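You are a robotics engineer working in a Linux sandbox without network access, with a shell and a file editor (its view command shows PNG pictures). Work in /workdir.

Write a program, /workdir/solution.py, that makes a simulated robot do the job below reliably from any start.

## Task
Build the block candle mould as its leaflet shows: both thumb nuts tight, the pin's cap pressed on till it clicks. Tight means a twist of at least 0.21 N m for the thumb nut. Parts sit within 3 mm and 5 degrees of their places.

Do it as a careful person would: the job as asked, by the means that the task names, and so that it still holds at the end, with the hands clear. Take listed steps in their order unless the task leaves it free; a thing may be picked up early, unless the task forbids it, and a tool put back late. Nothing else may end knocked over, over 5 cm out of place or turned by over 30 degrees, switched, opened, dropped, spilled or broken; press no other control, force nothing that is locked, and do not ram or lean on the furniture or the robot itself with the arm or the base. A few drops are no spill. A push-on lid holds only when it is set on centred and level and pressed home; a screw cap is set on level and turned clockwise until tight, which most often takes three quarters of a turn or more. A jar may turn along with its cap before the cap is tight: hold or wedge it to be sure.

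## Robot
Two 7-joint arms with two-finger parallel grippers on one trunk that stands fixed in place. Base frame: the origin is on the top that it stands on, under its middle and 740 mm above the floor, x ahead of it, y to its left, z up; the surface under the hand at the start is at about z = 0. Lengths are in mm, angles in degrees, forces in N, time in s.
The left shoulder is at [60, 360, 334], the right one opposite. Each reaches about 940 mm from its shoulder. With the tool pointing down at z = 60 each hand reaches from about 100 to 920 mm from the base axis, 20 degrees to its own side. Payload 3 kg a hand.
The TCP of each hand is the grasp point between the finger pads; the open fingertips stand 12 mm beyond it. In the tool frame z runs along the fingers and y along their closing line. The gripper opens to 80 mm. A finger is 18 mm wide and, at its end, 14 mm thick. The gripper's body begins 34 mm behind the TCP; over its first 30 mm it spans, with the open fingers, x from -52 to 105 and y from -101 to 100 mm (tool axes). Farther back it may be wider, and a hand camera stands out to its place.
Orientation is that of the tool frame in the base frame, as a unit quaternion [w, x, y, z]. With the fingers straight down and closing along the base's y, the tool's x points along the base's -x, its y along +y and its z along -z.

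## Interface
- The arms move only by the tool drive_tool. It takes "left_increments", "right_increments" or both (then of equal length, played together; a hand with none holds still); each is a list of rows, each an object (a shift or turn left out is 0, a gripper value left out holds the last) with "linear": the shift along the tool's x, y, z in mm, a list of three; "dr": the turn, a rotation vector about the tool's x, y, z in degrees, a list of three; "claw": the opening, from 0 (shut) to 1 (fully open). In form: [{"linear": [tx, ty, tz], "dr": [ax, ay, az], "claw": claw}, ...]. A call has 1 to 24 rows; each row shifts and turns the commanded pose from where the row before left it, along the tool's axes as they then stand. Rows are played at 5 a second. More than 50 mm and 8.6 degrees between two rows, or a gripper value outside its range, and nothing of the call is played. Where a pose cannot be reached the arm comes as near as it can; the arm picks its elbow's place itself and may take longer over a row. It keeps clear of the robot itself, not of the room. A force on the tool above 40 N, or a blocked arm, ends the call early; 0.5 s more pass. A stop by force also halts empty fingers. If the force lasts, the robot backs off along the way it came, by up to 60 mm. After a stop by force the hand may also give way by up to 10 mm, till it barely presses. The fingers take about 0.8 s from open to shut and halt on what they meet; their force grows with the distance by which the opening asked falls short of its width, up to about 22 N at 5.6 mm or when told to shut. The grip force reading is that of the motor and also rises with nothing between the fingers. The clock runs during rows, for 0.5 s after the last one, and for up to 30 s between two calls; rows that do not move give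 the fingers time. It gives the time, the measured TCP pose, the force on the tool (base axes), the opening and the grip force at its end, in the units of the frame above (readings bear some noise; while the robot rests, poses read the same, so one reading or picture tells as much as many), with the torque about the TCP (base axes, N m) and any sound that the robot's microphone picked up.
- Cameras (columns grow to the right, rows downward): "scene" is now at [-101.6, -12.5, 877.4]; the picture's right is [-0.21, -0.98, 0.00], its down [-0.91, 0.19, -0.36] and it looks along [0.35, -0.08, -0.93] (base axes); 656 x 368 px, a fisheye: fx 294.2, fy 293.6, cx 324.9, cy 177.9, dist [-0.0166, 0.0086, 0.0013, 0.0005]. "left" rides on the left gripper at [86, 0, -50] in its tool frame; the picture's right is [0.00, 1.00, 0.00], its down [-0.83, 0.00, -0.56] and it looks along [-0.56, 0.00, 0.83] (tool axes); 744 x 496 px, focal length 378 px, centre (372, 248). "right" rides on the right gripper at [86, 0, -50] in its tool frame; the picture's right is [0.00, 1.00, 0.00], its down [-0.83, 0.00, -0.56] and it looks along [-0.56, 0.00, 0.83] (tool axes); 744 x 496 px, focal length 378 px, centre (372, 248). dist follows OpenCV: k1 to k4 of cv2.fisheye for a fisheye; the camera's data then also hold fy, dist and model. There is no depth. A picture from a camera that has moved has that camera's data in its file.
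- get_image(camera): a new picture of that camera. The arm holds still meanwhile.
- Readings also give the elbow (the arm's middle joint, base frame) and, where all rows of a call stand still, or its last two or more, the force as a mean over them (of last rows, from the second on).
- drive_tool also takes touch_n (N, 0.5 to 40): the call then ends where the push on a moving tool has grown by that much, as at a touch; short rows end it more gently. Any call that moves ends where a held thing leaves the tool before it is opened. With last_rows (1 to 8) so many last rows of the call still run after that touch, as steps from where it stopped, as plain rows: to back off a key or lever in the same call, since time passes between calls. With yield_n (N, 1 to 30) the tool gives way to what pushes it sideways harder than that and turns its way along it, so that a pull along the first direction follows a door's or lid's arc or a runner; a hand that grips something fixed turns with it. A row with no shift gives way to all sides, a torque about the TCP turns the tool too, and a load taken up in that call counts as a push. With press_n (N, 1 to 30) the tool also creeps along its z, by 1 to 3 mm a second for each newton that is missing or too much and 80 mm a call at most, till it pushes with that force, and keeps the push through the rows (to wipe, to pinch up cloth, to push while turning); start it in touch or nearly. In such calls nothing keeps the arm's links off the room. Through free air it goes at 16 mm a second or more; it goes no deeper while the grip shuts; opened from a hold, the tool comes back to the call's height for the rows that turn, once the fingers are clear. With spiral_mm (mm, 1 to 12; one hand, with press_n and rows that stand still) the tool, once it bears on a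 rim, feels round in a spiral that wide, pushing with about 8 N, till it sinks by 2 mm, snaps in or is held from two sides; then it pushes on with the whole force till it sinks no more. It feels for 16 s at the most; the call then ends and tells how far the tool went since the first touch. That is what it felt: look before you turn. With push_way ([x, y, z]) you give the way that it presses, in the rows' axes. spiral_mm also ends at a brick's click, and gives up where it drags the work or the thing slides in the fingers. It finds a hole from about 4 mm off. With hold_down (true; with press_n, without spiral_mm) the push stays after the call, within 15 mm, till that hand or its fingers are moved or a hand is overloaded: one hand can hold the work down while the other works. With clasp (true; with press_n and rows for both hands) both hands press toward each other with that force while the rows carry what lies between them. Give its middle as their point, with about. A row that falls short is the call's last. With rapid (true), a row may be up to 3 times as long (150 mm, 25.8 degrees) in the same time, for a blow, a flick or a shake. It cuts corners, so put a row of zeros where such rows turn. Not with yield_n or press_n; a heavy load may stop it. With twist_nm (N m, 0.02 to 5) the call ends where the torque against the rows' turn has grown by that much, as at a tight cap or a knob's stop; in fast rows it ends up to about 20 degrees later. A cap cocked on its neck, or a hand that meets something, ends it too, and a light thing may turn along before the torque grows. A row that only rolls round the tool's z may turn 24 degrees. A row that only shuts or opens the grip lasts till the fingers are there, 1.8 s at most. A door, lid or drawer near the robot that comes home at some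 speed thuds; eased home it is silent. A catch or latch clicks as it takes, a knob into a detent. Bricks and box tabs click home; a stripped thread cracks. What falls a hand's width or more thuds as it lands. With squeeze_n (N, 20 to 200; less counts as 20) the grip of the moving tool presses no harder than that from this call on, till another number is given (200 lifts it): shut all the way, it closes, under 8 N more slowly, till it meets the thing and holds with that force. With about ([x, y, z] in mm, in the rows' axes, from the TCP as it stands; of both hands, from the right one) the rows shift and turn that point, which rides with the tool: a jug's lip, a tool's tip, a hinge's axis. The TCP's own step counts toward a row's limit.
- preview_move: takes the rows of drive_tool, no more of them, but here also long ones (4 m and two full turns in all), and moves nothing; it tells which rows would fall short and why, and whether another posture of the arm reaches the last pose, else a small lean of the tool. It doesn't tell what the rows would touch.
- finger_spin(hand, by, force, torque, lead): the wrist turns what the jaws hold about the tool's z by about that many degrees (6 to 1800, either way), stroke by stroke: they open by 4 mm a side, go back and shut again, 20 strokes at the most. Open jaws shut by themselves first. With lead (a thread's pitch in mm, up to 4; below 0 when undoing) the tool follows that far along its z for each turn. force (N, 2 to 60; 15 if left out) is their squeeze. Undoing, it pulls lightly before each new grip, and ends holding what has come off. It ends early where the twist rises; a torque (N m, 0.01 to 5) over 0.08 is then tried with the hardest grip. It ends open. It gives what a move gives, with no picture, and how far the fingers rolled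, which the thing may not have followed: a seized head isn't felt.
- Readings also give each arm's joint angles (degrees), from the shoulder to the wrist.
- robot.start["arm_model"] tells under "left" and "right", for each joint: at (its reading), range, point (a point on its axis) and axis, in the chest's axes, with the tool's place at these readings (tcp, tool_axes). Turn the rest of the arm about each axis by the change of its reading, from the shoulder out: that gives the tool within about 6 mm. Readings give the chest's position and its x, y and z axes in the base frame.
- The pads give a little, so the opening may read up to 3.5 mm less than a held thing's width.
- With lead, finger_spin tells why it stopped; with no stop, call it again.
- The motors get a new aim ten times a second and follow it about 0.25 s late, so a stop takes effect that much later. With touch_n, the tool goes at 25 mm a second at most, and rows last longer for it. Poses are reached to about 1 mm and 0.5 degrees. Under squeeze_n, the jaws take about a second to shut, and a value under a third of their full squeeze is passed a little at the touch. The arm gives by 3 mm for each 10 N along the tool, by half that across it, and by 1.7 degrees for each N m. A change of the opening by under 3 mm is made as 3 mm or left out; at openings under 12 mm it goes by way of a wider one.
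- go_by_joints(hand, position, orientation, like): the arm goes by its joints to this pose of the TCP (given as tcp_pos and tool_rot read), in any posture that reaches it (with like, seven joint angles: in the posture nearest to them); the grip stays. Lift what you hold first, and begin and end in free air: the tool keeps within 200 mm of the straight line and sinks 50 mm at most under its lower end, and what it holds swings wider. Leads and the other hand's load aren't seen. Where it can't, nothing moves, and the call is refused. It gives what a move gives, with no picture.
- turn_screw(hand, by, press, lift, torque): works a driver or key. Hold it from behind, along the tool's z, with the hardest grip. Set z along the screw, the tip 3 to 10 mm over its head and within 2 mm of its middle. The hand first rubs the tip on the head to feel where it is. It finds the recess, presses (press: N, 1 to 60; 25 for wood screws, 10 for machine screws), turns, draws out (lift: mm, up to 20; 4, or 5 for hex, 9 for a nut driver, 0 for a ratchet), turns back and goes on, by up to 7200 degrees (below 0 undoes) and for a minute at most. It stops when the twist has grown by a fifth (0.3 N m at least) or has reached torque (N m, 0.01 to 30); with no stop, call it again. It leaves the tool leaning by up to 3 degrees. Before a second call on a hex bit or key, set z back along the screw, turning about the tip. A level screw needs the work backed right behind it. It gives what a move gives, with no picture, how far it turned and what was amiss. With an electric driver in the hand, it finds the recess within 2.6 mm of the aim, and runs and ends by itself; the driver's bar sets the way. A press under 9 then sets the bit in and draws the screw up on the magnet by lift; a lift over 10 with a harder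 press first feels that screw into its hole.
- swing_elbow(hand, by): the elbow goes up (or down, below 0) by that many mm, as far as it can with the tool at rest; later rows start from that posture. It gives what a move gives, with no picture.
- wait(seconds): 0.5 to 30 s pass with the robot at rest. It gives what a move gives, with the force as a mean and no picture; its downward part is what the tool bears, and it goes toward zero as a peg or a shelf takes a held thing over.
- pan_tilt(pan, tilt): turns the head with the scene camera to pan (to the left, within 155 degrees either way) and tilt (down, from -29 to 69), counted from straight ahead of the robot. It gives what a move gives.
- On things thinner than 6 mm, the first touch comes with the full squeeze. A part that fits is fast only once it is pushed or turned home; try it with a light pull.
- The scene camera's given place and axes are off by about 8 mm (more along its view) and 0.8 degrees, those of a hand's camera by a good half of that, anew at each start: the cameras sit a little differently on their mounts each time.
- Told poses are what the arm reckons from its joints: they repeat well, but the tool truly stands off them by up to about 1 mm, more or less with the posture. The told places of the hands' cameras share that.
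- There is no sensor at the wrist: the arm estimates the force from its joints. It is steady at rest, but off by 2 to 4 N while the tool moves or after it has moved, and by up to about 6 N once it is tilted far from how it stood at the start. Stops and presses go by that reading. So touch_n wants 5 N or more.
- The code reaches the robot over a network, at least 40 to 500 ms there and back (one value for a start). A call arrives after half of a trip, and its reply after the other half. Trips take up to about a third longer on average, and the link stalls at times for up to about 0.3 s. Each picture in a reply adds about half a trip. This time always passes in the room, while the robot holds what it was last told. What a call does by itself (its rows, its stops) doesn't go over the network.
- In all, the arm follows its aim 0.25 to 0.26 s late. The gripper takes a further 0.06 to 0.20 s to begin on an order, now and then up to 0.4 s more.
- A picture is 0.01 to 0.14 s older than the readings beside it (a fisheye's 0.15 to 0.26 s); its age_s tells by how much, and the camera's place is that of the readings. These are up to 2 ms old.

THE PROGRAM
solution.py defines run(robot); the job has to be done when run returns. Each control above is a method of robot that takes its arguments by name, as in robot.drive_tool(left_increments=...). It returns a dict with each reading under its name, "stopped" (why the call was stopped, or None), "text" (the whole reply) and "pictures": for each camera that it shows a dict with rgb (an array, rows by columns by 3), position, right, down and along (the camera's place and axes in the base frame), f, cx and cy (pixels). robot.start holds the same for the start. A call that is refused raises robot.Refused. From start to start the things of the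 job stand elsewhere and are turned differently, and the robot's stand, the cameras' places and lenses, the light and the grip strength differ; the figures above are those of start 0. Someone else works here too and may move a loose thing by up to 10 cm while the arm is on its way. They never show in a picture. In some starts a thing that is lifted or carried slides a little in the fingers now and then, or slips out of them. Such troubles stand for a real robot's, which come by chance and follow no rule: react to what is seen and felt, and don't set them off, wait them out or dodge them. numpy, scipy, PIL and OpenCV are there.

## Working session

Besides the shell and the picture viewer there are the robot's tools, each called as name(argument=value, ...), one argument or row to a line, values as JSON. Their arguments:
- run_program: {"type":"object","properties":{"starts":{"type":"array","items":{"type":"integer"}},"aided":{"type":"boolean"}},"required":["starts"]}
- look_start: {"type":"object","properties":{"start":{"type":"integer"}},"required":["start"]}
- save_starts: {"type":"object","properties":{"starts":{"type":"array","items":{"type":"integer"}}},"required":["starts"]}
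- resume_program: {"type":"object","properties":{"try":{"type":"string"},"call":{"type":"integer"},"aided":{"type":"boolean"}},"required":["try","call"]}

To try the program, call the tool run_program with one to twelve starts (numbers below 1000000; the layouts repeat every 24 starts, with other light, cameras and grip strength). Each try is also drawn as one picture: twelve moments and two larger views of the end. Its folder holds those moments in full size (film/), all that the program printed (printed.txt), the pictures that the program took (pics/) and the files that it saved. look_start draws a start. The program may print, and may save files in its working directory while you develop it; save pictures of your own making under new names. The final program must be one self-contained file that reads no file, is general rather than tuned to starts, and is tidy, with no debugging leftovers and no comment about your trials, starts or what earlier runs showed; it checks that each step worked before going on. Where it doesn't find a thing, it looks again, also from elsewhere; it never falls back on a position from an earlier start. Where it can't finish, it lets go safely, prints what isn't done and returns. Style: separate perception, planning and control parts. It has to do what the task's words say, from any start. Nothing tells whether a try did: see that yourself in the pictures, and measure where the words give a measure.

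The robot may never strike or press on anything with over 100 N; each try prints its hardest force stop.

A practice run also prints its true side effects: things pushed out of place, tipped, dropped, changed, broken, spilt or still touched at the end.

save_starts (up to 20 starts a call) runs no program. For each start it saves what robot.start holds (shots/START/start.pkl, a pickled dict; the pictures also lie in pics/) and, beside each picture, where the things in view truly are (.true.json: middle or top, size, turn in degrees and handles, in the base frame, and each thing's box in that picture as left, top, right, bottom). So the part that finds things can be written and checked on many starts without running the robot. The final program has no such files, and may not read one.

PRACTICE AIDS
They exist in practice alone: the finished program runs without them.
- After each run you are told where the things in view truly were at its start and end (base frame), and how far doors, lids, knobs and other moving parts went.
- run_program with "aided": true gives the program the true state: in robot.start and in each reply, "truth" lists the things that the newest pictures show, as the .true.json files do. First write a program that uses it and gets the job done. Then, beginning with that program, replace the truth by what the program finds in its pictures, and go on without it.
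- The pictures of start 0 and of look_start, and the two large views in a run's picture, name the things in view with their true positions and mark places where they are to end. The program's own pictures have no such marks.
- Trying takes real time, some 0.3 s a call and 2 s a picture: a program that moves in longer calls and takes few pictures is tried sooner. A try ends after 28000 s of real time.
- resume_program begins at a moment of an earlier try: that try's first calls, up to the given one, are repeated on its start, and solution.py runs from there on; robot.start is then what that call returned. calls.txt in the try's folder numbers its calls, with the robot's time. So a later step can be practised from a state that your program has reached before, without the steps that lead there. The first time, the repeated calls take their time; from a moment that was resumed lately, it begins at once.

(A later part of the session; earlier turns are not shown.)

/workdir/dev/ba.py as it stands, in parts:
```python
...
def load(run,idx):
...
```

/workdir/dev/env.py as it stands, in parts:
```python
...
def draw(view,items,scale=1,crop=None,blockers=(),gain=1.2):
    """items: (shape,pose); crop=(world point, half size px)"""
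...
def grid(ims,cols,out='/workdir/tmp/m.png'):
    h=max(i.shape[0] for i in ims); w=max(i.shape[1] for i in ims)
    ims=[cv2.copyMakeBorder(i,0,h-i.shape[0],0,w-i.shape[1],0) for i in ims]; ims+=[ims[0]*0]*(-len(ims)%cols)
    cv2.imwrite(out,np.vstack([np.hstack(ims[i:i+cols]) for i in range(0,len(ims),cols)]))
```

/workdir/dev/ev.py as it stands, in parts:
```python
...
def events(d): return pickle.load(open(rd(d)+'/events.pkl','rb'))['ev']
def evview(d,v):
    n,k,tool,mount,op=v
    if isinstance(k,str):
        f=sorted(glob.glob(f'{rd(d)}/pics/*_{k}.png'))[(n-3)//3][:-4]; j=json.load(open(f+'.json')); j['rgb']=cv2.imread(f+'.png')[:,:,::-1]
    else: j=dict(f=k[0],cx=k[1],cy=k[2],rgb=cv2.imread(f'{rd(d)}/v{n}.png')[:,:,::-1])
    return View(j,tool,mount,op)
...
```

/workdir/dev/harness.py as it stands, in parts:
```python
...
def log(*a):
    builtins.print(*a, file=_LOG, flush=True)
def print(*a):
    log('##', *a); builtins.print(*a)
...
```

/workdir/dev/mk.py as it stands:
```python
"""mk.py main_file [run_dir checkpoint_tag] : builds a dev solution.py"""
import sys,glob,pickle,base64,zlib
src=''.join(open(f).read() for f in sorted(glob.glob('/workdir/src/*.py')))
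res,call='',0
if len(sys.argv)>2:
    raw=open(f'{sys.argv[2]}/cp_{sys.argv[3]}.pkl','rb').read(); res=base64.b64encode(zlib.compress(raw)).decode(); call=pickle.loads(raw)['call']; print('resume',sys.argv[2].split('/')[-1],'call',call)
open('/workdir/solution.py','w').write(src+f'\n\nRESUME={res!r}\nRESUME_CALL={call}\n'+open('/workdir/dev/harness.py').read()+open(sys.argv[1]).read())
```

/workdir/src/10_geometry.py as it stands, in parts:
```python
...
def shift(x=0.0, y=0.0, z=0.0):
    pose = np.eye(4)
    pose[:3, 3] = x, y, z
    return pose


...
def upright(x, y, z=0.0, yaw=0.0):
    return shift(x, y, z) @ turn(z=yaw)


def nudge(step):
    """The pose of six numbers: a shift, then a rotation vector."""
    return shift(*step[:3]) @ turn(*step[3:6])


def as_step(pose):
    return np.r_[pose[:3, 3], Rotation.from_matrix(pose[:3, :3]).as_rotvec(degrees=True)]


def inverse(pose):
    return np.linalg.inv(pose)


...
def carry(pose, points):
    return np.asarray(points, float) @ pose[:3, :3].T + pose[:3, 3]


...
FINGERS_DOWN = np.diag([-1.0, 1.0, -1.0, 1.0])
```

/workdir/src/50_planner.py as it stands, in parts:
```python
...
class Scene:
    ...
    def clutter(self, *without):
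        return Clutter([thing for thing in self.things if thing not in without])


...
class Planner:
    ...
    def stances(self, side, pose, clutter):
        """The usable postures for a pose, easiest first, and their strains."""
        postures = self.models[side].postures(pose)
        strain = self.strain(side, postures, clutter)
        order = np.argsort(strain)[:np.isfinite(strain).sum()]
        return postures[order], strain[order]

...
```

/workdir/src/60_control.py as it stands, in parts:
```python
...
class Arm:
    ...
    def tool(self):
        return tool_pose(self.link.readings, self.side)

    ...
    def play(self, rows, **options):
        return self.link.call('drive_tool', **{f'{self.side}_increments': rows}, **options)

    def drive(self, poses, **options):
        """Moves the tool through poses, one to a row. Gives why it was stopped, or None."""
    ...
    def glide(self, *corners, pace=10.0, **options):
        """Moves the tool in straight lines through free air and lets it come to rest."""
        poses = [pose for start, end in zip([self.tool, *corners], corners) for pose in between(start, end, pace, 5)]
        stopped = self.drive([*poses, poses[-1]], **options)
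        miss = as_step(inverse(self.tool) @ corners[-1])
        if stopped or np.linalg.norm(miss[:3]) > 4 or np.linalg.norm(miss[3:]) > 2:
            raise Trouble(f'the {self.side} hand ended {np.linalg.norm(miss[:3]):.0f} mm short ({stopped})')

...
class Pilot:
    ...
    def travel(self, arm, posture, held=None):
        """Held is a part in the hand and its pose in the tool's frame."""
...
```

resume_program(
  try="013_start2",
  call=37,
  aided=true,
)

```text
start 2: the program ran to its end; ended at 466 s after 313 calls; force stops 0; side effects: none; picture: runs/015_start2/film.png
truly, at the start (base frame, mm): mould base middle [385.0, -112.0, 69.0], turned 91.0 degrees; mould pad middle [167.0, -217.0, 7.0], turned -82.0 degrees; corner post middle [456.0, 151.0, 55.0], turned -86.0 degrees; corner post middle [460.0, 101.0, 55.0], turned -86.0 degrees; corner post middle [406.0, 147.0, 55.0], turned -86.0 degrees; corner post middle [410.0, 97.0, 55.0], turned -86.0 degrees; fluted mould wall middle [359.0, 118.0, 48.0], turned -86.0 degrees; fluted mould wall middle [321.0, 115.0, 48.0], turned -86.0 degrees; smooth mould wall middle [283.0, 112.0, 48.0], turned -86.0 degrees; smooth mould wall middle [245.0, 110.0, 48.0], turned -86.0 degrees; top frame middle [393.0, -332.0, 17.0], turned -80.0 degrees; centring bar middle [306.0, -347.0, 16.0], turned -80.0 degrees; thumb nut middle [156.0, -146.0, 7.0], turned -146.0 degrees; thumb nut middle [284.0, -118.0, 7.0], turned -96.0 degrees; mould leaflet middle [628.0, -55.0, 133.0], turned -92.0 degrees; light switch rocker middle [785.0, -250.0, 453.0], turned to 7.0 degrees (shut -7.0, open 7.0)
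truly, at the end (base frame, mm): mould base middle [385.0, -112.0, 69.0], turned 91.0 degrees; mould pad middle [384.0, -112.0, 26.0], turned -89.0 degrees; wick pin middle [389.0, -112.0, 87.0], turned 158.0 degrees; corner post middle [348.0, -77.0, 57.0], turned -179.0 degrees; corner post middle [350.0, -149.0, 57.0], turned 2.0 degrees; corner post middle [422.0, -147.0, 57.0], turned 2.0 degrees; corner post middle [420.0, -75.0, 57.0], turned 91.0 degrees; fluted mould wall middle [359.0, 118.0, 48.0], turned -86.0 degrees; fluted mould wall middle [321.0, 115.0, 48.0], turned -86.0 degrees; smooth mould wall middle [283.0, 112.0, 48.0], turned -86.0 degrees; smooth mould wall middle [245.0, 110.0, 48.0], turned -86.0 degrees; top frame middle [393.0, -332.0, 17.0], turned -80.0 degrees; centring bar middle [306.0, -347.0, 16.0], turned -80.0 degrees; thumb nut middle [156.0, -146.0, 7.0], turned -146.0 degrees; thumb nut middle [284.0, -118.0, 7.0], turned -96.0 degrees; pin cap middle [231.0, -212.0, 8.0], turned -80.0 degrees
truly, parts that move: light switch rocker turns from -7 (shut) to 7 (open) degrees: 7 at the start, 7 to 7 on the way, 7 at the end
 [-0.1 -2.3  1.4]
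  step 4 [-0.19  0.06 -0.21] [-0.8 -3.   1.3]
  step 2 [-0.09 -0.02  0.19] [-0.6 -2.9  1.3]
  step 0 [ 0.12 -0.26 -0.47] [ 0.1 -3.   0.6]
down None -1.99429276199902 [ 0.1 -3.4  2. ]
sits [-0.85  0.5  -0.34 -0.07  0.57 -0.39]
plan pin right [  0.   0. 110.] 0 0 0.4
gripped pin 4.0
  step 8 [0.34 0.49 0.26] [-0.6  0.3 -0.1]
  step 6 [ 0.37  0.48 -0.14] [ 0.2  0.9 -0.1]
  step 4 [ 0.51  0.7  -0.54] [0.7 1.  0.2]
  step 2 [-0.54 -1.    1.06] [1.2 1.5 2.2]
down stopped in row 3 (right hand): the force on the tool changed by as much as was asked; the commanded pose now lies on the row's line, as far along as the tool got 2.9604778061050183 [0.5 0.9 3. ]
sits [ 0.44 -0.7  -0.   -1.5   0.05 -0.  ]
plan post right [ 0.  0. 89.] 0 0 0.6
gripped post 18.0
  step 17 [-0.05 -0.2  -0.56] [-0.2  1.6  1. ]
  step 15 [-0.32  0.83  0.03] [0.8 1.5 1.2]
  step 13 [ 0.2  -0.58 -0.17] [0.6 1.6 1.1]
  step 11 [0.78 0.26 0.33] [0.5 1.3 1.3]
down stopped in row 6 (right hand): the force on the tool changed by as much as was asked; the commanded pose now lies on the row's line, as far along as the tool got 0.33419806918148254 [1.3 2.7 0.7]
sits [ 0.92  0.07 -0.17 -0.11 -0.62  0.31]
plan post right [ 0.  0. 89.] 0 0 0.3
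gripped post 18.0
  step 17 [-0.55  0.46 -0.18] [-0.7  1.   0.5]
  step 15 [ 0.   -0.31  0.41] [-0.1  1.6  0.7]
  step 13 [0.36 0.35 0.01] [-0.9  3.3  1.5]
  step 11 [ 0.02  0.28 -0.58] [-0.8  3.3  0.6]
down None -0.4891709710183392 [-1.2  1.5  5.4]
sits [ 0.57  0.45 -0.21  0.06 -0.37 -0.12]
plan post right [ 0.  0. 89.] 0 0 0.8
gripped post 18.0
  step 17 [ 0.83  0.13 -0.16] [-1.   0.2  1.3]
  step 15 [-0.78 -0.87  0.24] [-0.9  0.5  1.3]
  step 13 [-0.72  0.86 -0.16] [-1.4  2.3  0.1]
  step 11 [-0.1   0.74  0.34] [-1.1  1.5  0.5]
down stopped in row 6 (right hand): the force on the tool changed by as much as was asked; the commanded pose now lies on the row's line, as far along as the tool got -0.16360926939017872 [-0.2  2.4  2. ]
sits [ 0.07  0.29 -0.36 -0.05  0.16 -0.17]
plan post right [ 0.  0. 89.] 0 0 0.6
gripped post 18.0
  step 17 [0.23 0.78 0.49] [-0.5  1.2 -0.9]
  step 15 [ 0.15 -0.31 -0.91] [-0.2  1.2 -0.6]
  step 13 [0.34 0.25 0.39] [-0.4  2.1  0.7]
  step 11 [-0.05  0.45  0.29] [1.7 2.7 0.3]
down stopped in row 6 (right hand): the force on the tool changed by as much as was asked; the commanded pose now lies on the row's line, as far along as the tool got -0.10708442048087363 [-0.4  2.6  1.1]
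sits [-0.23  0.05  0.02  0.17 -0.19  0.26]
```

```bash
cd /workdir; awk '/plan pin/,/checkpoint 2/' runs/015_start2/log.txt | cut -c1-175; python3 - <<'E'
import pickle
T=pickle.load(open('/workdir/runs/015_start2/events.pkl','rb'))['truth']; last=None
for n,t in T:
    if t['name']=='wick pin' and (t['centre'],t['tilt'])!=last: last=(t['centre'],t['tilt']); print(n,last,end='; ')
E
```

```text
## plan pin right [  0.   0. 110.] 0 0 0.4
84 121s drive r 2  p [ 400.8 -112.   330.3] z [-0.5  -0.01] F [ 1.  -0.7  0.5] M [0.11 0.15 0.04] w 19.9   
85 124s go_by r 0  p [365.3 -34.8 291.6] z [-0.31 -0.43] F [ 0.1 -1.2  0.5] M [0.14 0.   0.03] w 19.9 [ 13   6  36 116  -6  91 -49]  
86 127s go_by r 0  p [328.3  58.8 338.5] z [ 0.02 -0.43] F [-0.1  0.5  1. ] M [ 0.   -0.24  0.07] w 19.9 [ -10   18   79  109  -26   93 -121]  
87 129s go_by r 0  p [440.   46.4 330.2] z [-0.  0.] F [-1.3  1.2  0.7] M [-0.21 -0.28  0.02] w 19.9 [ -30   55  100  113  -54   84 -191]  
88 130s drive r 1  p [440.   46.4 330.1] z [-0.  0.] F [-1.3  1.1  0.7] M [-0.08 -0.28 -0.09] w 19.9   
89 image right
   track 14 rack [89] d [-1.01 -0.19  0.75 -0.03 -0.02 -0.07] z 0.4 sup 0.98 115
   track 15 pin [89] d [ 0.34  0.11  0.01  0.12 -0.05  0.  ] z 5.2 sup 0.95 98
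90 133s drive r 8  p [439.9  48.2 175.2] z [-0.  0.] F [0.4 1.3 2.6] M [ 0.13 -0.21  0.13] w 19.9 [ -26   61   83  120  -67   70 -186]  
91 image right
   track 16 rack [91] d [ 0.35 -0.29  0.59  0.03 -0.02 -0.01] z 1.0 sup 0.95 105
   track 17 pin [91] d [ 0.53 -0.17  0.03  0.02 -0.15  0.  ] z 5.9 sup 0.88 97
92 135s drive r 5  p [439.5  47.1 136.1] z [0.01 0.  ] F [-0.2 -1.6  2.2] M [ 0.23 -0.07  0.06] w 19.9   
93 image right
   track 18 rack [93] d [-0.15 -0.36  0.41  0.03  0.    0.03] z 1.4 sup 0.97 93
   track 19 pin [93] d [ 0.25  0.21 -0.04  0.05  0.1   0.  ] z 6.3 sup 0.84 98
94 136s drive r 1  p [438.8  46.3 134.2] z [0.01 0.  ] F [ 0.1 -1.6  3. ] M [ 0.11 -0.21  0.02] w 19.9   
95 138s drive r 5 {'touch_n': 8} p [438.8  46.6 118.4] z [-0.  0.] F [0.7 0.7 0. ] M [ 0.04 -0.03 -0.05] w 19.9   
96 139s drive r 1  p [438.6  46.7 115.8] z [ 0. -0.] F [ 0.7  0.6 -0.3] M [ 0.04 -0.26 -0.02] w 19.9   
97 140s drive r 1  p [439.   46.4 116.6] z [0. 0.] F [ 0.6  0.5 -0.5] M [-0.03 -0.16 -0.15] w 19.9   
98 140s drive r 1  p [439.5  46.8 116.6] z [0.01 0.01] F [ 1.6  0.3 -1. ] M [-0.16  0.03  0.03] w 19.9   
99 141s drive r 1  p [439.2  46.2 116.4] z [0. 0.] F [ 1.2  1.  -0.9] M [-0.05 -0.04 -0.12] w 19.9   
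100 142s drive r 1  p [439.1  46.3 116.4] z [0. 0.] F [ 1.5  0.8 -0.7] M [-0.01 -0.06 -0.1 ] w 19.9   
101 143s drive r 1  p [438.3  47.5 116.2] z [ 0. -0.] F [ 1.4  0.9 -0.4] M [ 0.13 -0.01  0.03] w 19.9   
102 144s drive r 1  p [439.3  46.1 116.4] z [0.   0.01] F [ 1.   1.3 -0.8] M [-0.19  0.21  0.04] w 19.9   
103 145s drive r 1  p [439.1  46.5 116.2] z [0. 0.] F [0.7 1.7 0.1] M [-0.14 -0.13 -0.03] w 19.9   
104 146s drive r 2  p [439.1  46.8 116. ] z [0. 0.] F [0.4 1.7 0.5] M [-0.08 -0.17  0.01] w 4.0   
## gripped pin 4.0
105 148s drive r 6  p [439.1  46.1 135.7] z [0. 0.] F [-0.2  1.3  0.7] M [ 0.09 -0.07 -0.15] w 4.0   
106 151s drive r 10  p [440.3  47.7 330. ] z [-0.    0.01] F [ 0.5  1.  -1.2] M [-0.04 -0.08 -0.13] w 4.0 [ -30   55   99  112  -54   84 -191]  
107 image right
   track 20 pin [107] d [-0.27  0.12  1.    0.09 -0.33  0.  ] z 221.0 sup 0.95 79
108 156s go_by r 0  p [253.9 203.4 364.7] z [0.38 0.08] F [-0.2  2.5  2.8] M [-0.1  -0.06 -0.18] w 4.0 [  8   6  70 114 -31  58 -80]  
109 160s go_by r 0  p [ 384.3 -112.7  329.8] z [-0. -0.] F [-1.4  2.   0.8] M [-0.09 -0.28 -0.04] w 4.0 [ 30 -24   7 144   3  60  56]  
110 162s drive r 7  p [ 384.6 -112.1  204.4] z [-0. -0.] F [0.7 2.6 0.5] M [-0.28 -0.02  0.05] w 4.0 [ 29 -12   8 153   3  39  57]  
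111 image right
   track 21 base [111] d [ 0.85  0.05  0.15 -0.11 -0.11 -0.01] z -0.4 sup 0.92 430
   track 22 pin [111] d [-0.2   0.08  0.07  0.04  0.   -0.  ] z 95.5 sup 0.92 79
112 165s drive r 9  p [ 385.5 -112.1  161.2] z [-0. -0.] F [-1.   0.3  1.7] M [ 0.05 -0.41 -0.12] w 4.0 [ 29  -5   9 154   2  31  57]  
113 image right
   track 23 base [113] d [-0.07  0.06  0.16 -0.03 -0.03  0.02] z -0.3 sup 0.93 437
   track 24 pin [113] d [ 0.21 -0.04 -0.05 -0.04 -0.08 -0.  ] z 52.4 sup 0.91 79
114 167s drive r 4  p [ 385.1 -111.8  147.8] z [-0.01  0.01] F [ 0.2 -0.9  1.6] M [ 0.33 -0.07 -0.08] w 4.0   
115 image right
   track 25 base [115] d [ 0.23 -0.08  0.08 -0.03 -0.   -0.02] z -0.2 sup 0.88 478
   track 26 pin [115] d [-0.18 -0.    0.14  0.   -0.    0.  ] z 39.0 sup 0.94 79
116 168s drive r 1  p [ 385.2 -111.8  145.7] z [-0. -0.] F [ 0.4 -0.9  0.6] M [ 0.19 -0.03 -0.07] w 4.0   
117 169s drive r 1  p [ 385.1 -111.8  146.8] z [0. 0.] F [ 0.4 -0.8  0. ] M [ 0.23 -0.04 -0.11] w 4.0   
118 170s drive r 1  p [ 385.1 -111.9  146.7] z [-0.01  0.01] F [ 0.7 -0.5 -0.6] M [ 0.07 -0.03 -0.05] w 4.0   
119 171s drive r 1  p [ 384.9 -111.9  145.5] z [-0. -0.] F [-0.3 -0.4 -0.6] M [ 0.03 -0.18 -0.15] w 4.0   
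120 172s drive r 1  p [ 385.  -111.8  146.7] z [-0.01  0.01] F [-0.4 -0.6 -0.1] M [ 0.15 -0.33  0.09] w 4.0   
121 173s drive r 1  p [ 385.1 -111.8  146.7] z [-0.01  0.01] F [-0.4 -0.8 -0.2] M [ 0.18 -0.34  0.1 ] w 4.0   
122 174s drive r 1  p [ 386.  -112.6  145.5] z [-0.01 -0.  ] F [-0.6 -0.1  0.6] M [ 0.11 -0.26  0.02] w 4.0   
123 174s drive r 1  p [ 384.7 -112.3  146.7] z [-0.01 -0.  ] F [0.1 0.7 0. ] M [-0.02 -0.21  0.09] w 4.0   
124 175s drive r 1  p [ 384.6 -111.5  144.6] z [0.01 0.  ] F [-0.6  0.3 -0.1] M [ 0.08 -0.07  0.09] w 4.0   
##   step 8 [0.34 0.49 0.26] [-0.6  0.3 -0.1]
125 176s drive r 1  p [ 385.7 -111.7  142.2] z [-0.01  0.01] F [ 0.2  0.9 -0.1] M [-0.06  0.09  0.07] w 4.0   
##   step 6 [ 0.37  0.48 -0.14] [ 0.2  0.9 -0.1]
126 177s drive r 1  p [ 385.8 -111.7  139.8] z [-0.01  0.01] F [0.7 1.  0.2] M [ 0.   -0.05  0.22] w 4.0   
##   step 4 [ 0.51  0.7  -0.54] [0.7 1.  0.2]
127 178s drive r 1  p [ 384.7 -112.5  139.4] z [-0. -0.] F [1.2 1.5 2.2] M [-0.02 -0.07  0.25] w 4.0   
##   step 2 [-0.54 -1.    1.06] [1.2 1.5 2.2]
128 179s drive r 3 {'touch_n': 7} p [ 384.7 -112.3  139.3] z [-0.01 -0.  ] F [0.5 0.9 3. ] M [-0.25 -0.01  0.13] w 4.0  stopped in row 3 (right hand): the force on the tool ch
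## down stopped in row 3 (right hand): the force on the tool changed by as much as was asked; the commanded pose now lies on the row's line, as far along as the tool got 2.960
129 180s drive r 2  p [ 384.7 -112.3  139.2] z [-0.01 -0.  ] F [0.  1.2 1.2] M [-0.23  0.04  0.13] w 13.0   
130 182s drive r 6  p [ 384.5 -112.4  163.8] z [-0.01 -0.  ] F [-0.6  1.1  0.6] M [-0.08 -0.14 -0.05] w 13.0   
131 image right
   track 27 base [131] d [-0.18 -0.03 -0.05 -0.01 -0.    0.02] z -0.2 sup 0.91 456
   track 28 pin [131] d [ 0.89 -0.48 -0.01 -1.48 -0.02  0.  ] z 27.7 sup 0.86 97
132 186s drive r 10  p [ 384.2 -113.4  330.2] z [0.01 0.  ] F [1.3 1.5 1.8] M [-0.02 -0.01 -0.27] w 13.0 [ 28 -25   8 144   4  60  55]  
133 image right
   track 29 base [133] d [ 0.27 -0.2  -0.39  0.06  0.01 -0.03] z -0.6 sup 0.89 432
   track 30 pin [133] d [-0.45 -0.23 -0.01 -0.02  0.08 -0.  ] z 27.4 sup 0.86 97
## sits [ 0.44 -0.7  -0.   -1.5   0.05 -0.  ]
=== checkpoint 2 call 133
38 ([439.0, 48.0, 64.0], 0); 105 ([440.0, 47.0, 84.0], 0); 106 ([441.0, 49.0, 278.0], 0); 108 ([275.0, 207.0, 318.0], 23); 109 ([384.0, -113.0, 278.0], 0); 110 ([384.0, -112.0, 153.0], 0); 112 ([385.0, -112.0, 110.0], 0); 114 ([384.0, -111.0, 96.0], 1); 116 ([385.0, -112.0, 94.0], 0); 117 ([385.0, -112.0, 95.0], 0); 118 ([384.0, -111.0, 95.0], 1); 119 ([385.0, -112.0, 94.0], 0); 120 ([385.0, -111.0, 95.0], 0); 121 ([385.0, -112.0, 95.0], 0); 122 ([385.0, -113.0, 94.0], 0); 123 ([384.0, -112.0, 95.0], 0); 124 ([385.0, -111.0, 93.0], 0); 125 ([385.0, -111.0, 91.0], 0); 126 ([385.0, -112.0, 88.0], 0); 127 ([384.0, -112.0, 88.0], 0); 128 ([384.0, -113.0, 88.0], 0); 129 ([392.0, -113.0, 87.0], 8); 130 ([389.0, -112.0, 87.0], 5); 
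```

```bash
cd /workdir; export OMP_NUM_THREADS=1; python3 dev/ev.py 015_start2 2.2 120 26 28 32 ; ls tmp/m.png; grep -n "track 3[0-9]" runs/015_start2/log.txt | cut -c1-60 | head -12
cat > dev/m_servo.py <<'E'
def dev_main(b, st):
    arm = b.arms['right']; foot = np.array([0, 0, 100.0]); rng = np.random.default_rng(1); out = {}
    def err(T): return carry(T, foot) - carry(arm.tool, foot)
    def rel(v, **k):
        arm.play([{'linear': (arm.tool[:3, :3].T @ v).tolist()}], **k)
    for k, (x, y, yaw) in enumerate(((385, -110, 0), (300, -150, 90), (420, -350, -100))):
        P = upright(x, y, 330, yaw) @ FINGERS_DOWN
        b.pilot.travel(arm, b.planner.stances('right', P, b.scene.clutter())[0][0])
        for mode in ('open', 'g1', 'g.6', 'g.35', 'dither', 'dither+g'):
            rows = []
            for rep in range(2):
                T = shift(*rng.uniform(-1, 1, 2), -60) @ P
                arm.glide(shift(z=40) @ T, pace=20); arm.glide(shift(z=12) @ T, pace=6)
                if mode.startswith('dither'):
                    D = np.array([1.5, 1.5, 1.5, 0.9, 0.9, 0.9]); amp = [1, -1, .8, -.65, .5, -.38, .27, -.17, .08, 0, 0]
                    pos = np.repeat(amp, 2)[:, None] * D; st_ = np.diff(np.r_[[np.zeros(6)], pos], axis=0)
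                    arm.play([{'linear': s[:3].tolist(), 'dr': s[3:].tolist()} for s in st_])
                g = {'g1': 1, 'g.6': .6, 'g.35': .35, 'dither+g': .6}.get(mode, 0); e = []
                for h in range(12, -1, -1):
                    d = err(shift(z=h) @ T); e.append(d[:2] if g else d[:2] - (e0 if e else 0))
                    if len(e) == 1: e0 = d[:2]
                    rel(np.r_[g * d[:2], -1.0])
                log(k, mode, np.linalg.norm(e, axis=1).round(1), 'dz', round(d[2], 1))
E
python3 dev/mk.py dev/m_servo.py runs/013_start2 survey
```

```text
tmp/m.png
143:   track 30 pin [133] d [-0.45 -0.23 -0.01 -0.02  0.08 -
152:   track 31 rack [138] d [ 0.03 -0.09 -0.34  0.04 -0.01 
153:   track 32 post [138] d [ 0.26  0.11 -0.07  0.21 -0.24 
156:   track 33 rack [140] d [-0.08 -0.58 -0.04  0.06 -0.09 
157:   track 34 post [140] d [-0.12 -0.06 -0.15 -0.16  0.27 
160:   track 35 rack [142] d [ 0.3   0.16 -0.04  0.03 -0.05 
161:   track 36 post [142] d [ 0.19 -0.05 -0.08 -0.03  0.26 
184:   track 37 post [163] d [-0.32  0.23  0.4  -0.07 -0.37 
189:   track 38 base [167] d [-0.    0.14  0.51  0.03 -0.05 
190:   track 39 post [167] d [-0.13  0.1   0.28 -0.   -0.32 
resume 013_start2 call 37
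```

resume_program(
  try="013_start2",
  call=37,
)

```text
start 2: the program ran to its end; ended at 650 s after 556 calls; force stops 0; side effects: none; picture: runs/016_start2/film.png
truly, at the start (base frame, mm): mould base middle [385.0, -112.0, 69.0], turned 91.0 degrees; mould pad middle [167.0, -217.0, 7.0], turned -82.0 degrees; corner post middle [456.0, 151.0, 55.0], turned -86.0 degrees; corner post middle [460.0, 101.0, 55.0], turned -86.0 degrees; corner post middle [406.0, 147.0, 55.0], turned -86.0 degrees; corner post middle [410.0, 97.0, 55.0], turned -86.0 degrees; fluted mould wall middle [359.0, 118.0, 48.0], turned -86.0 degrees; fluted mould wall middle [321.0, 115.0, 48.0], turned -86.0 degrees; smooth mould wall middle [283.0, 112.0, 48.0], turned -86.0 degrees; smooth mould wall middle [245.0, 110.0, 48.0], turned -86.0 degrees; top frame middle [393.0, -332.0, 17.0], turned -80.0 degrees; centring bar middle [306.0, -347.0, 16.0], turned -80.0 degrees; thumb nut middle [156.0, -146.0, 7.0], turned -146.0 degrees; thumb nut middle [284.0, -118.0, 7.0], turned -96.0 degrees; mould leaflet middle [628.0, -55.0, 133.0], turned -92.0 degrees; light switch rocker middle [785.0, -250.0, 453.0], turned to 7.0 degrees (shut -7.0, open 7.0)
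truly, at the end (base frame, mm): mould base middle [385.0, -112.0, 69.0], turned 91.0 degrees; mould pad middle [167.0, -217.0, 7.0], turned -82.0 degrees; wick pin middle [439.0, 48.0, 64.0], turned 94.0 degrees; corner post middle [456.0, 151.0, 55.0], turned -86.0 degrees; corner post middle [460.0, 101.0, 55.0], turned -86.0 degrees; corner post middle [406.0, 147.0, 55.0], turned -86.0 degrees; corner post middle [410.0, 97.0, 55.0], turned -86.0 degrees; fluted mould wall middle [359.0, 118.0, 48.0], turned -86.0 degrees; fluted mould wall middle [321.0, 115.0, 48.0], turned -86.0 degrees; smooth mould wall middle [283.0, 112.0, 48.0], turned -86.0 degrees; smooth mould wall middle [245.0, 110.0, 48.0], turned -86.0 degrees; top frame middle [393.0, -332.0, 17.0], turned -80.0 degrees; centring bar middle [306.0, -347.0, 16.0], turned -80.0 degrees; thumb nut middle [156.0, -146.0, 7.0], turned -146.0 degrees; thumb nut middle [284.0, -118.0, 7.0], turned -96.0 degrees; frame rest middle [367.0, -336.0, 6.0], turned -80.0 degrees
truly, parts that move: light switch rocker turns from -7 (shut) to 7 (open) degrees: 7 at the start, 7 to 7 on the way, 7 at the end
```

View /workdir/tmp/m.png

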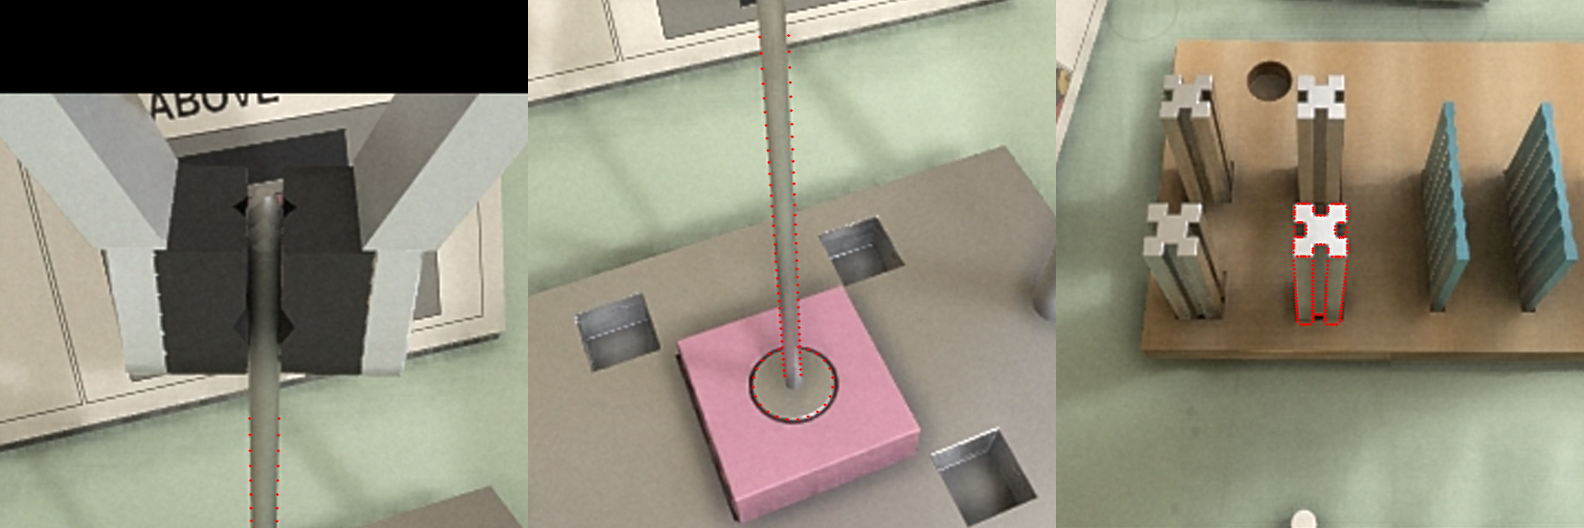

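```bash
cd /workdir; export OMP_NUM_THREADS=1; grep -E "^[012] (open|g|dither)" runs/016_start2/log.txt; cat > tmp/d.py <<'E'
exec(open('/workdir/dev/ev.py').read())
d='015_start2'; E=events(d); ims=[]
pin=E[30]['pose']
for i,c in ((20,E[20]['pose']),(22,E[22]['pose']),(26,E[26]['pose']),(28,pin)):
    v=evview(d,E[i]['views'][0]); ims.append(draw(v,[],4,(c[:3,3],48)))
for i in [i for i,e in enumerate(E) if e['name']=='base' and i>30][2::5][:4]:
    v=evview(d,E[i]['views'][0]); ims.append(draw(v,[],4,(pin[:3,3],48)))
grid(ims,4)
E
rm tmp/m.png; python3 tmp/d.py
```

```text
0 open [0.8 0.3 0.5 0.3 0.2 0.1 0.2 0.2 0.2 0.2 0.3 0.4 0.3] dz 0.4
0 open [0.5 0.1 0.3 0.1 0.1 0.1 0.1 0.1 0.3 0.2 0.1 0.1 0. ] dz 0.5
0 g1 [0.4 0.4 0.6 0.4 0.7 0.3 0.2 0.7 0.5 1.  0.3 0.3 0.2] dz -0.0
0 g1 [1.  0.6 0.8 0.6 0.7 0.5 0.6 0.5 0.7 1.1 0.4 0.7 0.4] dz 0.5
0 g.6 [1.2 0.2 0.3 0.1 0.1 0.1 0.7 0.6 0.6 0.4 0.7 0.3 0.8] dz 0.2
0 g.6 [0.6 0.3 0.4 0.9 0.3 0.3 0.6 0.5 1.1 0.7 0.7 0.5 0.6] dz 0.3
0 g.35 [0.8 0.6 0.6 0.5 0.3 0.6 0.4 0.7 0.6 0.3 0.3 0.5 0.2] dz -0.3
0 g.35 [0.9 1.  0.3 0.1 0.  0.1 0.3 0.2 0.1 0.4 0.2 0.2 0.9] dz 0.8
0 dither [0.8 0.2 0.4 0.4 0.4 0.3 0.4 0.5 0.3 0.2 0.4 0.3 0.3] dz -0.1
0 dither [0.7 0.2 0.2 0.1 0.2 0.1 1.3 0.2 0.2 0.3 0.1 0.1 0. ] dz 0.4
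0 dither+g [1.  1.1 0.5 0.6 0.4 0.4 1.1 0.9 0.5 0.4 0.4 0.2 0.5] dz -0.2
0 dither+g [0.3 0.5 0.4 0.7 0.5 0.4 0.7 0.5 0.4 0.2 0.1 0.2 0.1] dz -0.0
1 open [1.2 0.1 0.1 0.3 0.2 0.1 0.3 0.1 0.3 0.3 0.1 0.5 0.3] dz 0.1
1 open [1.  0.5 0.5 0.6 0.5 0.5 0.6 0.5 0.6 0.7 0.5 0.6 0.4] dz 0.4
1 g1 [0.2 0.2 0.2 0.2 0.3 0.2 0.1 0.2 0.2 0.3 0.2 0.1 0. ] dz -0.0
1 g1 [1.7 0.5 0.6 0.5 1.1 0.4 0.4 0.4 0.7 0.9 0.7 0.7 0.7] dz -0.1
1 g.6 [0.2 0.2 0.3 0.6 0.2 0.3 0.8 0.6 0.4 0.7 0.2 0.2 0.1] dz 0.2
1 g.6 [0.3 0.5 0.2 0.7 0.4 0.3 0.8 0.6 0.7 0.8 0.5 0.5 0.6] dz 0.2
1 g.35 [0.4 0.3 0.3 0.5 0.4 0.7 0.3 0.5 0.6 0.9 0.1 0.2 0.2] dz -0.3
1 g.35 [0.6 0.6 0.5 0.6 0.5 0.7 0.6 0.6 0.7 0.6 0.3 0.2 0.3] dz -0.3
1 dither [0.3 0.4 0.4 0.3 0.6 0.4 0.3 0.3 0.3 0.4 0.4 0.6 0.3] dz -0.3
1 dither [1.  0.1 0.1 0.1 0.1 0.1 0.2 0.2 0.2 0.2 0.  0.1 0.1] dz 0.3
1 dither+g [0.3 0.2 0.9 0.2 0.3 0.3 0.3 0.9 0.4 0.1 0.2 0.  0.2] dz 0.1
1 dither+g [0.4 0.3 0.8 0.5 0.9 0.5 0.3 1.2 0.3 0.4 0.6 0.4 0.7] dz 0.3
2 open [0.5 0.3 0.3 0.1 0.3 0.1 0.4 0.1 0.2 0.1 0.1 0.3 0.2] dz 0.2
2 open [0.4 0.5 0.6 0.4 0.5 0.4 0.5 0.5 0.5 0.4 0.6 0.6 0.6] dz -0.0
2 g1 [1.  0.4 0.7 0.5 0.9 0.6 0.6 1.  0.6 0.5 0.5 0.5 0.6] dz 0.7
2 g1 [0.4 1.  0.5 0.3 0.3 0.3 0.1 0.3 0.4 0.8 0.3 1.  0.1] dz 0.4
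2 g.6 [0.1 0.5 0.5 0.5 0.3 0.6 0.3 0.6 0.5 0.3 0.6 0.4 0.5] dz 0.2
2 g.6 [0.8 0.8 0.5 0.3 0.6 0.8 0.5 0.5 1.1 0.6 0.6 1.2 0.6] dz -0.2
2 g.35 [0.7 1.  0.5 0.4 0.7 0.5 0.4 0.5 0.3 0.2 0.1 0.3 0.4] dz -0.3
2 g.35 [0.5 0.4 0.6 0.6 0.8 0.7 0.4 0.6 0.6 0.7 0.7 0.4 0.2] dz -0.5
2 dither [0.4 0.1 0.1 0.2 0.  0.3 0.1 0.1 0.2 0.2 0.1 0.2 0.4] dz 0.5
2 dither [0.1 0.1 0.2 0.1 0.4 0.1 0.2 0.  0.1 0.1 0.2 0.1 0.1] dz -0.0
2 dither+g [0.3 0.5 0.4 0.6 0.7 0.8 0.5 0.5 0.7 0.4 0.3 0.4 0.3] dz -0.2
2 dither+g [0.4 0.6 0.8 1.  0.4 0.8 0.4 0.9 0.7 0.5 0.7 0.9 0.4] dz -0.1
```

View /workdir/tmp/m.png

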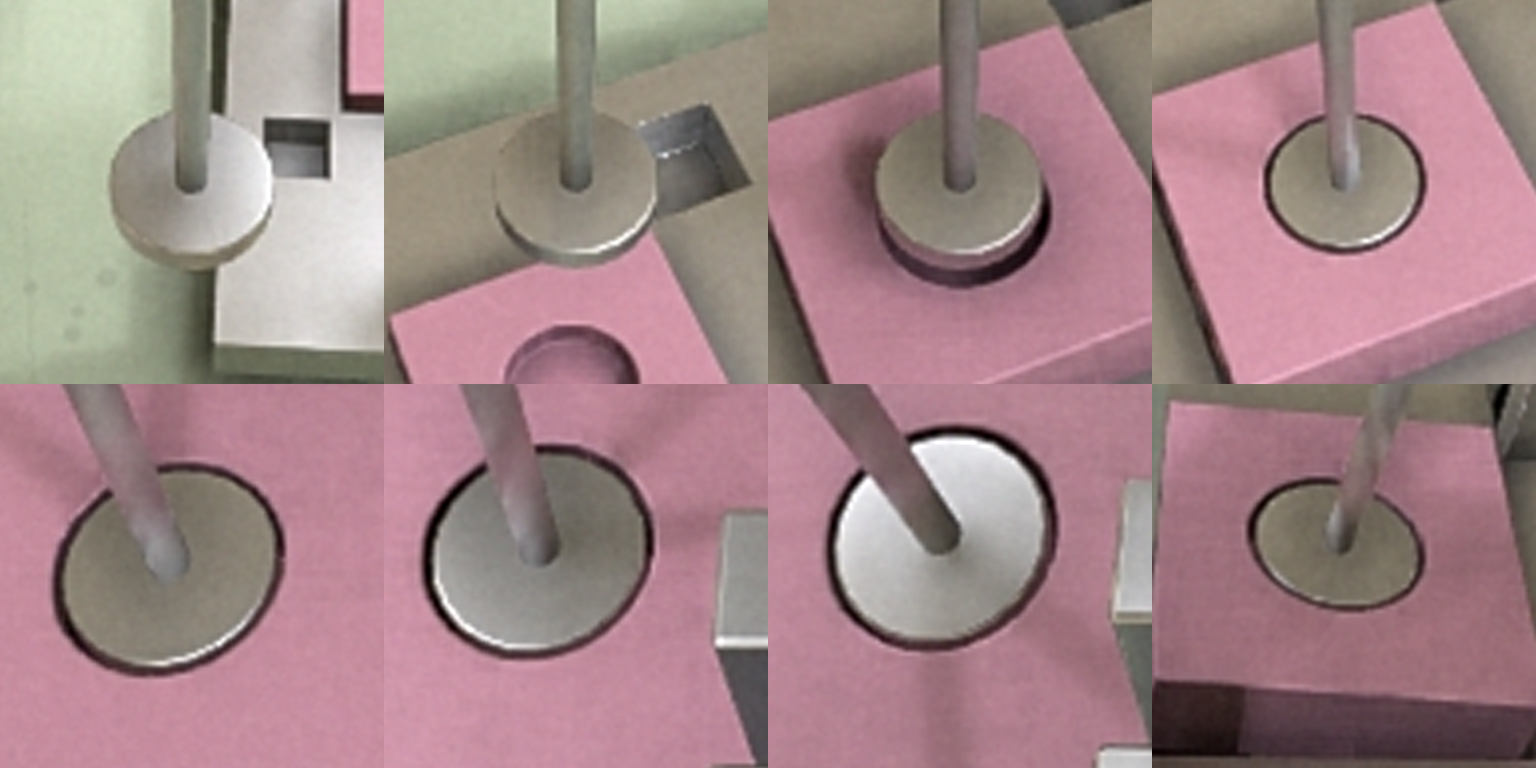

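```bash
cd /workdir
cat > dev/m_servo.py <<'E'
def dev_main(b, st):
    arm = b.arms['right']; feet = np.array([[30, 0, 80.0], [-30, 0, 80]]); rng = np.random.default_rng(1)
    for k, (x, y, yaw) in enumerate(((385, -110, 0), (300, -150, 90), (420, -350, -100))):
        P = upright(x, y, 330, yaw) @ FINGERS_DOWN
        b.pilot.travel(arm, b.planner.stances('right', P, b.scene.clutter())[0][0])
        for mode, wig, g in (('plain', 0, 1), ('wiggle', 1, 1), ('wig.7', 1, .7), ('wig0', 1, 0)):
            for rep in range(2):
                T = shift(*rng.uniform(-1, 1, 2), -60) @ P
                arm.glide(shift(z=40) @ T, pace=20); arm.glide(T, pace=6); e = []; f = []
                for it in range(7):
                    m = carry(T, feet) - carry(arm.tool, feet); f.append(m[:, :2])
                    e.append(np.linalg.norm((m if g else m - np.c_[f[min(1, it)], [0, 0]])[:, :2], axis=1).max())
                    C = arm.tool @ nudge(g * as_step(inverse(arm.tool) @ T))
                    up = shift(z=9) @ C @ nudge(wig * np.array([2, 2, 0, 1.2, 1.2, 2]))
                    arm.drive([up, up, shift(z=7) @ C, shift(z=4.5) @ C, shift(z=2) @ C, C])
                a = carry(arm.tool, feet); arm.drive([shift(z=-1.5) @ arm.tool, shift(z=-3) @ arm.tool])
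                log(k, mode, np.round(e, 1), 'on', np.linalg.norm((carry(arm.tool, feet) - a)[:, :2], axis=1).max().round(1))
E
python3 dev/mk.py dev/m_servo.py runs/013_start2 survey
```

```text
resume 013_start2 call 37
```

resume_program(
  try="013_start2",
  call=37,
)

```text
start 2: the program ran to its end; ended at 493 s after 244 calls; force stops 0; side effects: none; picture: runs/017_start2/film.png
truly, at the start (base frame, mm): mould base middle [385.0, -112.0, 69.0], turned 91.0 degrees; mould pad middle [167.0, -217.0, 7.0], turned -82.0 degrees; corner post middle [456.0, 151.0, 55.0], turned -86.0 degrees; corner post middle [460.0, 101.0, 55.0], turned -86.0 degrees; corner post middle [406.0, 147.0, 55.0], turned -86.0 degrees; corner post middle [410.0, 97.0, 55.0], turned -86.0 degrees; fluted mould wall middle [359.0, 118.0, 48.0], turned -86.0 degrees; fluted mould wall middle [321.0, 115.0, 48.0], turned -86.0 degrees; smooth mould wall middle [283.0, 112.0, 48.0], turned -86.0 degrees; smooth mould wall middle [245.0, 110.0, 48.0], turned -86.0 degrees; top frame middle [393.0, -332.0, 17.0], turned -80.0 degrees; centring bar middle [306.0, -347.0, 16.0], turned -80.0 degrees; thumb nut middle [156.0, -146.0, 7.0], turned -146.0 degrees; thumb nut middle [284.0, -118.0, 7.0], turned -96.0 degrees; mould leaflet middle [628.0, -55.0, 133.0], turned -92.0 degrees; light switch rocker middle [785.0, -250.0, 453.0], turned to 7.0 degrees (shut -7.0, open 7.0)
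truly, at the end (base frame, mm): mould base middle [385.0, -112.0, 69.0], turned 91.0 degrees; mould pad middle [167.0, -217.0, 7.0], turned -82.0 degrees; wick pin middle [439.0, 48.0, 64.0], turned 94.0 degrees; corner post middle [456.0, 151.0, 55.0], turned -86.0 degrees; corner post middle [460.0, 101.0, 55.0], turned -86.0 degrees; corner post middle [406.0, 147.0, 55.0], turned -86.0 degrees; corner post middle [410.0, 97.0, 55.0], turned -86.0 degrees; fluted mould wall middle [359.0, 118.0, 48.0], turned -86.0 degrees; fluted mould wall middle [321.0, 115.0, 48.0], turned -86.0 degrees; smooth mould wall middle [283.0, 112.0, 48.0], turned -86.0 degrees; smooth mould wall middle [245.0, 110.0, 48.0], turned -86.0 degrees; top frame middle [393.0, -332.0, 17.0], turned -80.0 degrees; centring bar middle [306.0, -347.0, 16.0], turned -80.0 degrees; thumb nut middle [156.0, -146.0, 7.0], turned -146.0 degrees; thumb nut middle [284.0, -118.0, 7.0], turned -96.0 degrees; frame rest middle [367.0, -336.0, 6.0], turned -80.0 degrees
truly, parts that move: light switch rocker turns from -7 (shut) to 7 (open) degrees: 7 at the start, 7 to 7 on the way, 7 at the end
```

```bash
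cd /workdir; grep -E "^[012] (plain|wig)" runs/017_start2/log.txt
```

```text
0 plain [0.8 0.9 1.4 0.9 0.3 0.6 0.6] on 0.6
0 plain [0.7 0.4 0.5 0.2 0.8 0.9 0.6] on 0.2
0 wiggle [0.8 0.5 0.4 0.4 0.1 0.3 0.2] on 0.1
0 wiggle [0.4 0.4 0.3 0.3 0.2 0.7 1.3] on 0.3
0 wig.7 [0.9 0.5 0.5 0.1 0.8 0.3 0.5] on 0.3
0 wig.7 [0.7 0.6 0.5 0.3 0.5 0.8 0.2] on 0.2
0 wig0 [0.  0.  0.3 0.3 1.  0.9 0.6] on 0.2
0 wig0 [0.  0.  0.5 0.9 0.4 0.4 0.3] on 0.7
1 plain [1.1 0.8 0.3 0.5 0.7 0.6 0.4] on 0.4
1 plain [0.4 1.3 1.2 0.3 0.9 0.3 0.4] on 0.4
1 wiggle [0.8 0.5 0.4 0.3 0.3 0.7 0.9] on 0.2
1 wiggle [0.1 0.2 0.8 1.1 0.2 0.5 0.2] on 0.1
1 wig.7 [0.5 0.4 0.4 0.1 0.2 0.4 0.6] on 0.4
1 wig.7 [0.9 0.6 0.4 0.4 0.5 0.6 0.7] on 0.1
1 wig0 [0.  0.  0.6 0.5 1.  0.6 0.9] on 0.4
1 wig0 [0.  0.  0.3 0.7 0.7 0.6 1. ] on 0.3
2 plain [0.4 0.7 0.4 0.3 0.1 0.2 0.4] on 0.3
2 plain [0.5 0.5 0.2 0.4 0.3 0.4 0.2] on 0.3
2 wiggle [0.5 0.8 0.7 0.5 1.1 0.8 0.6] on 0.0
2 wiggle [0.2 0.6 0.6 0.4 0.4 0.9 0.8] on 0.4
2 wig.7 [0.2 0.5 0.3 0.3 0.2 0.3 0.2] on 0.1
2 wig.7 [0.5 0.9 0.2 0.4 0.5 0.6 0.5] on 0.4
2 wig0 [0.  0.  0.5 0.6 0.4 0.5 0.5] on 0.1
2 wig0 [0.  0.  0.9 1.  0.5 0.9 0.8] on 0.0
```

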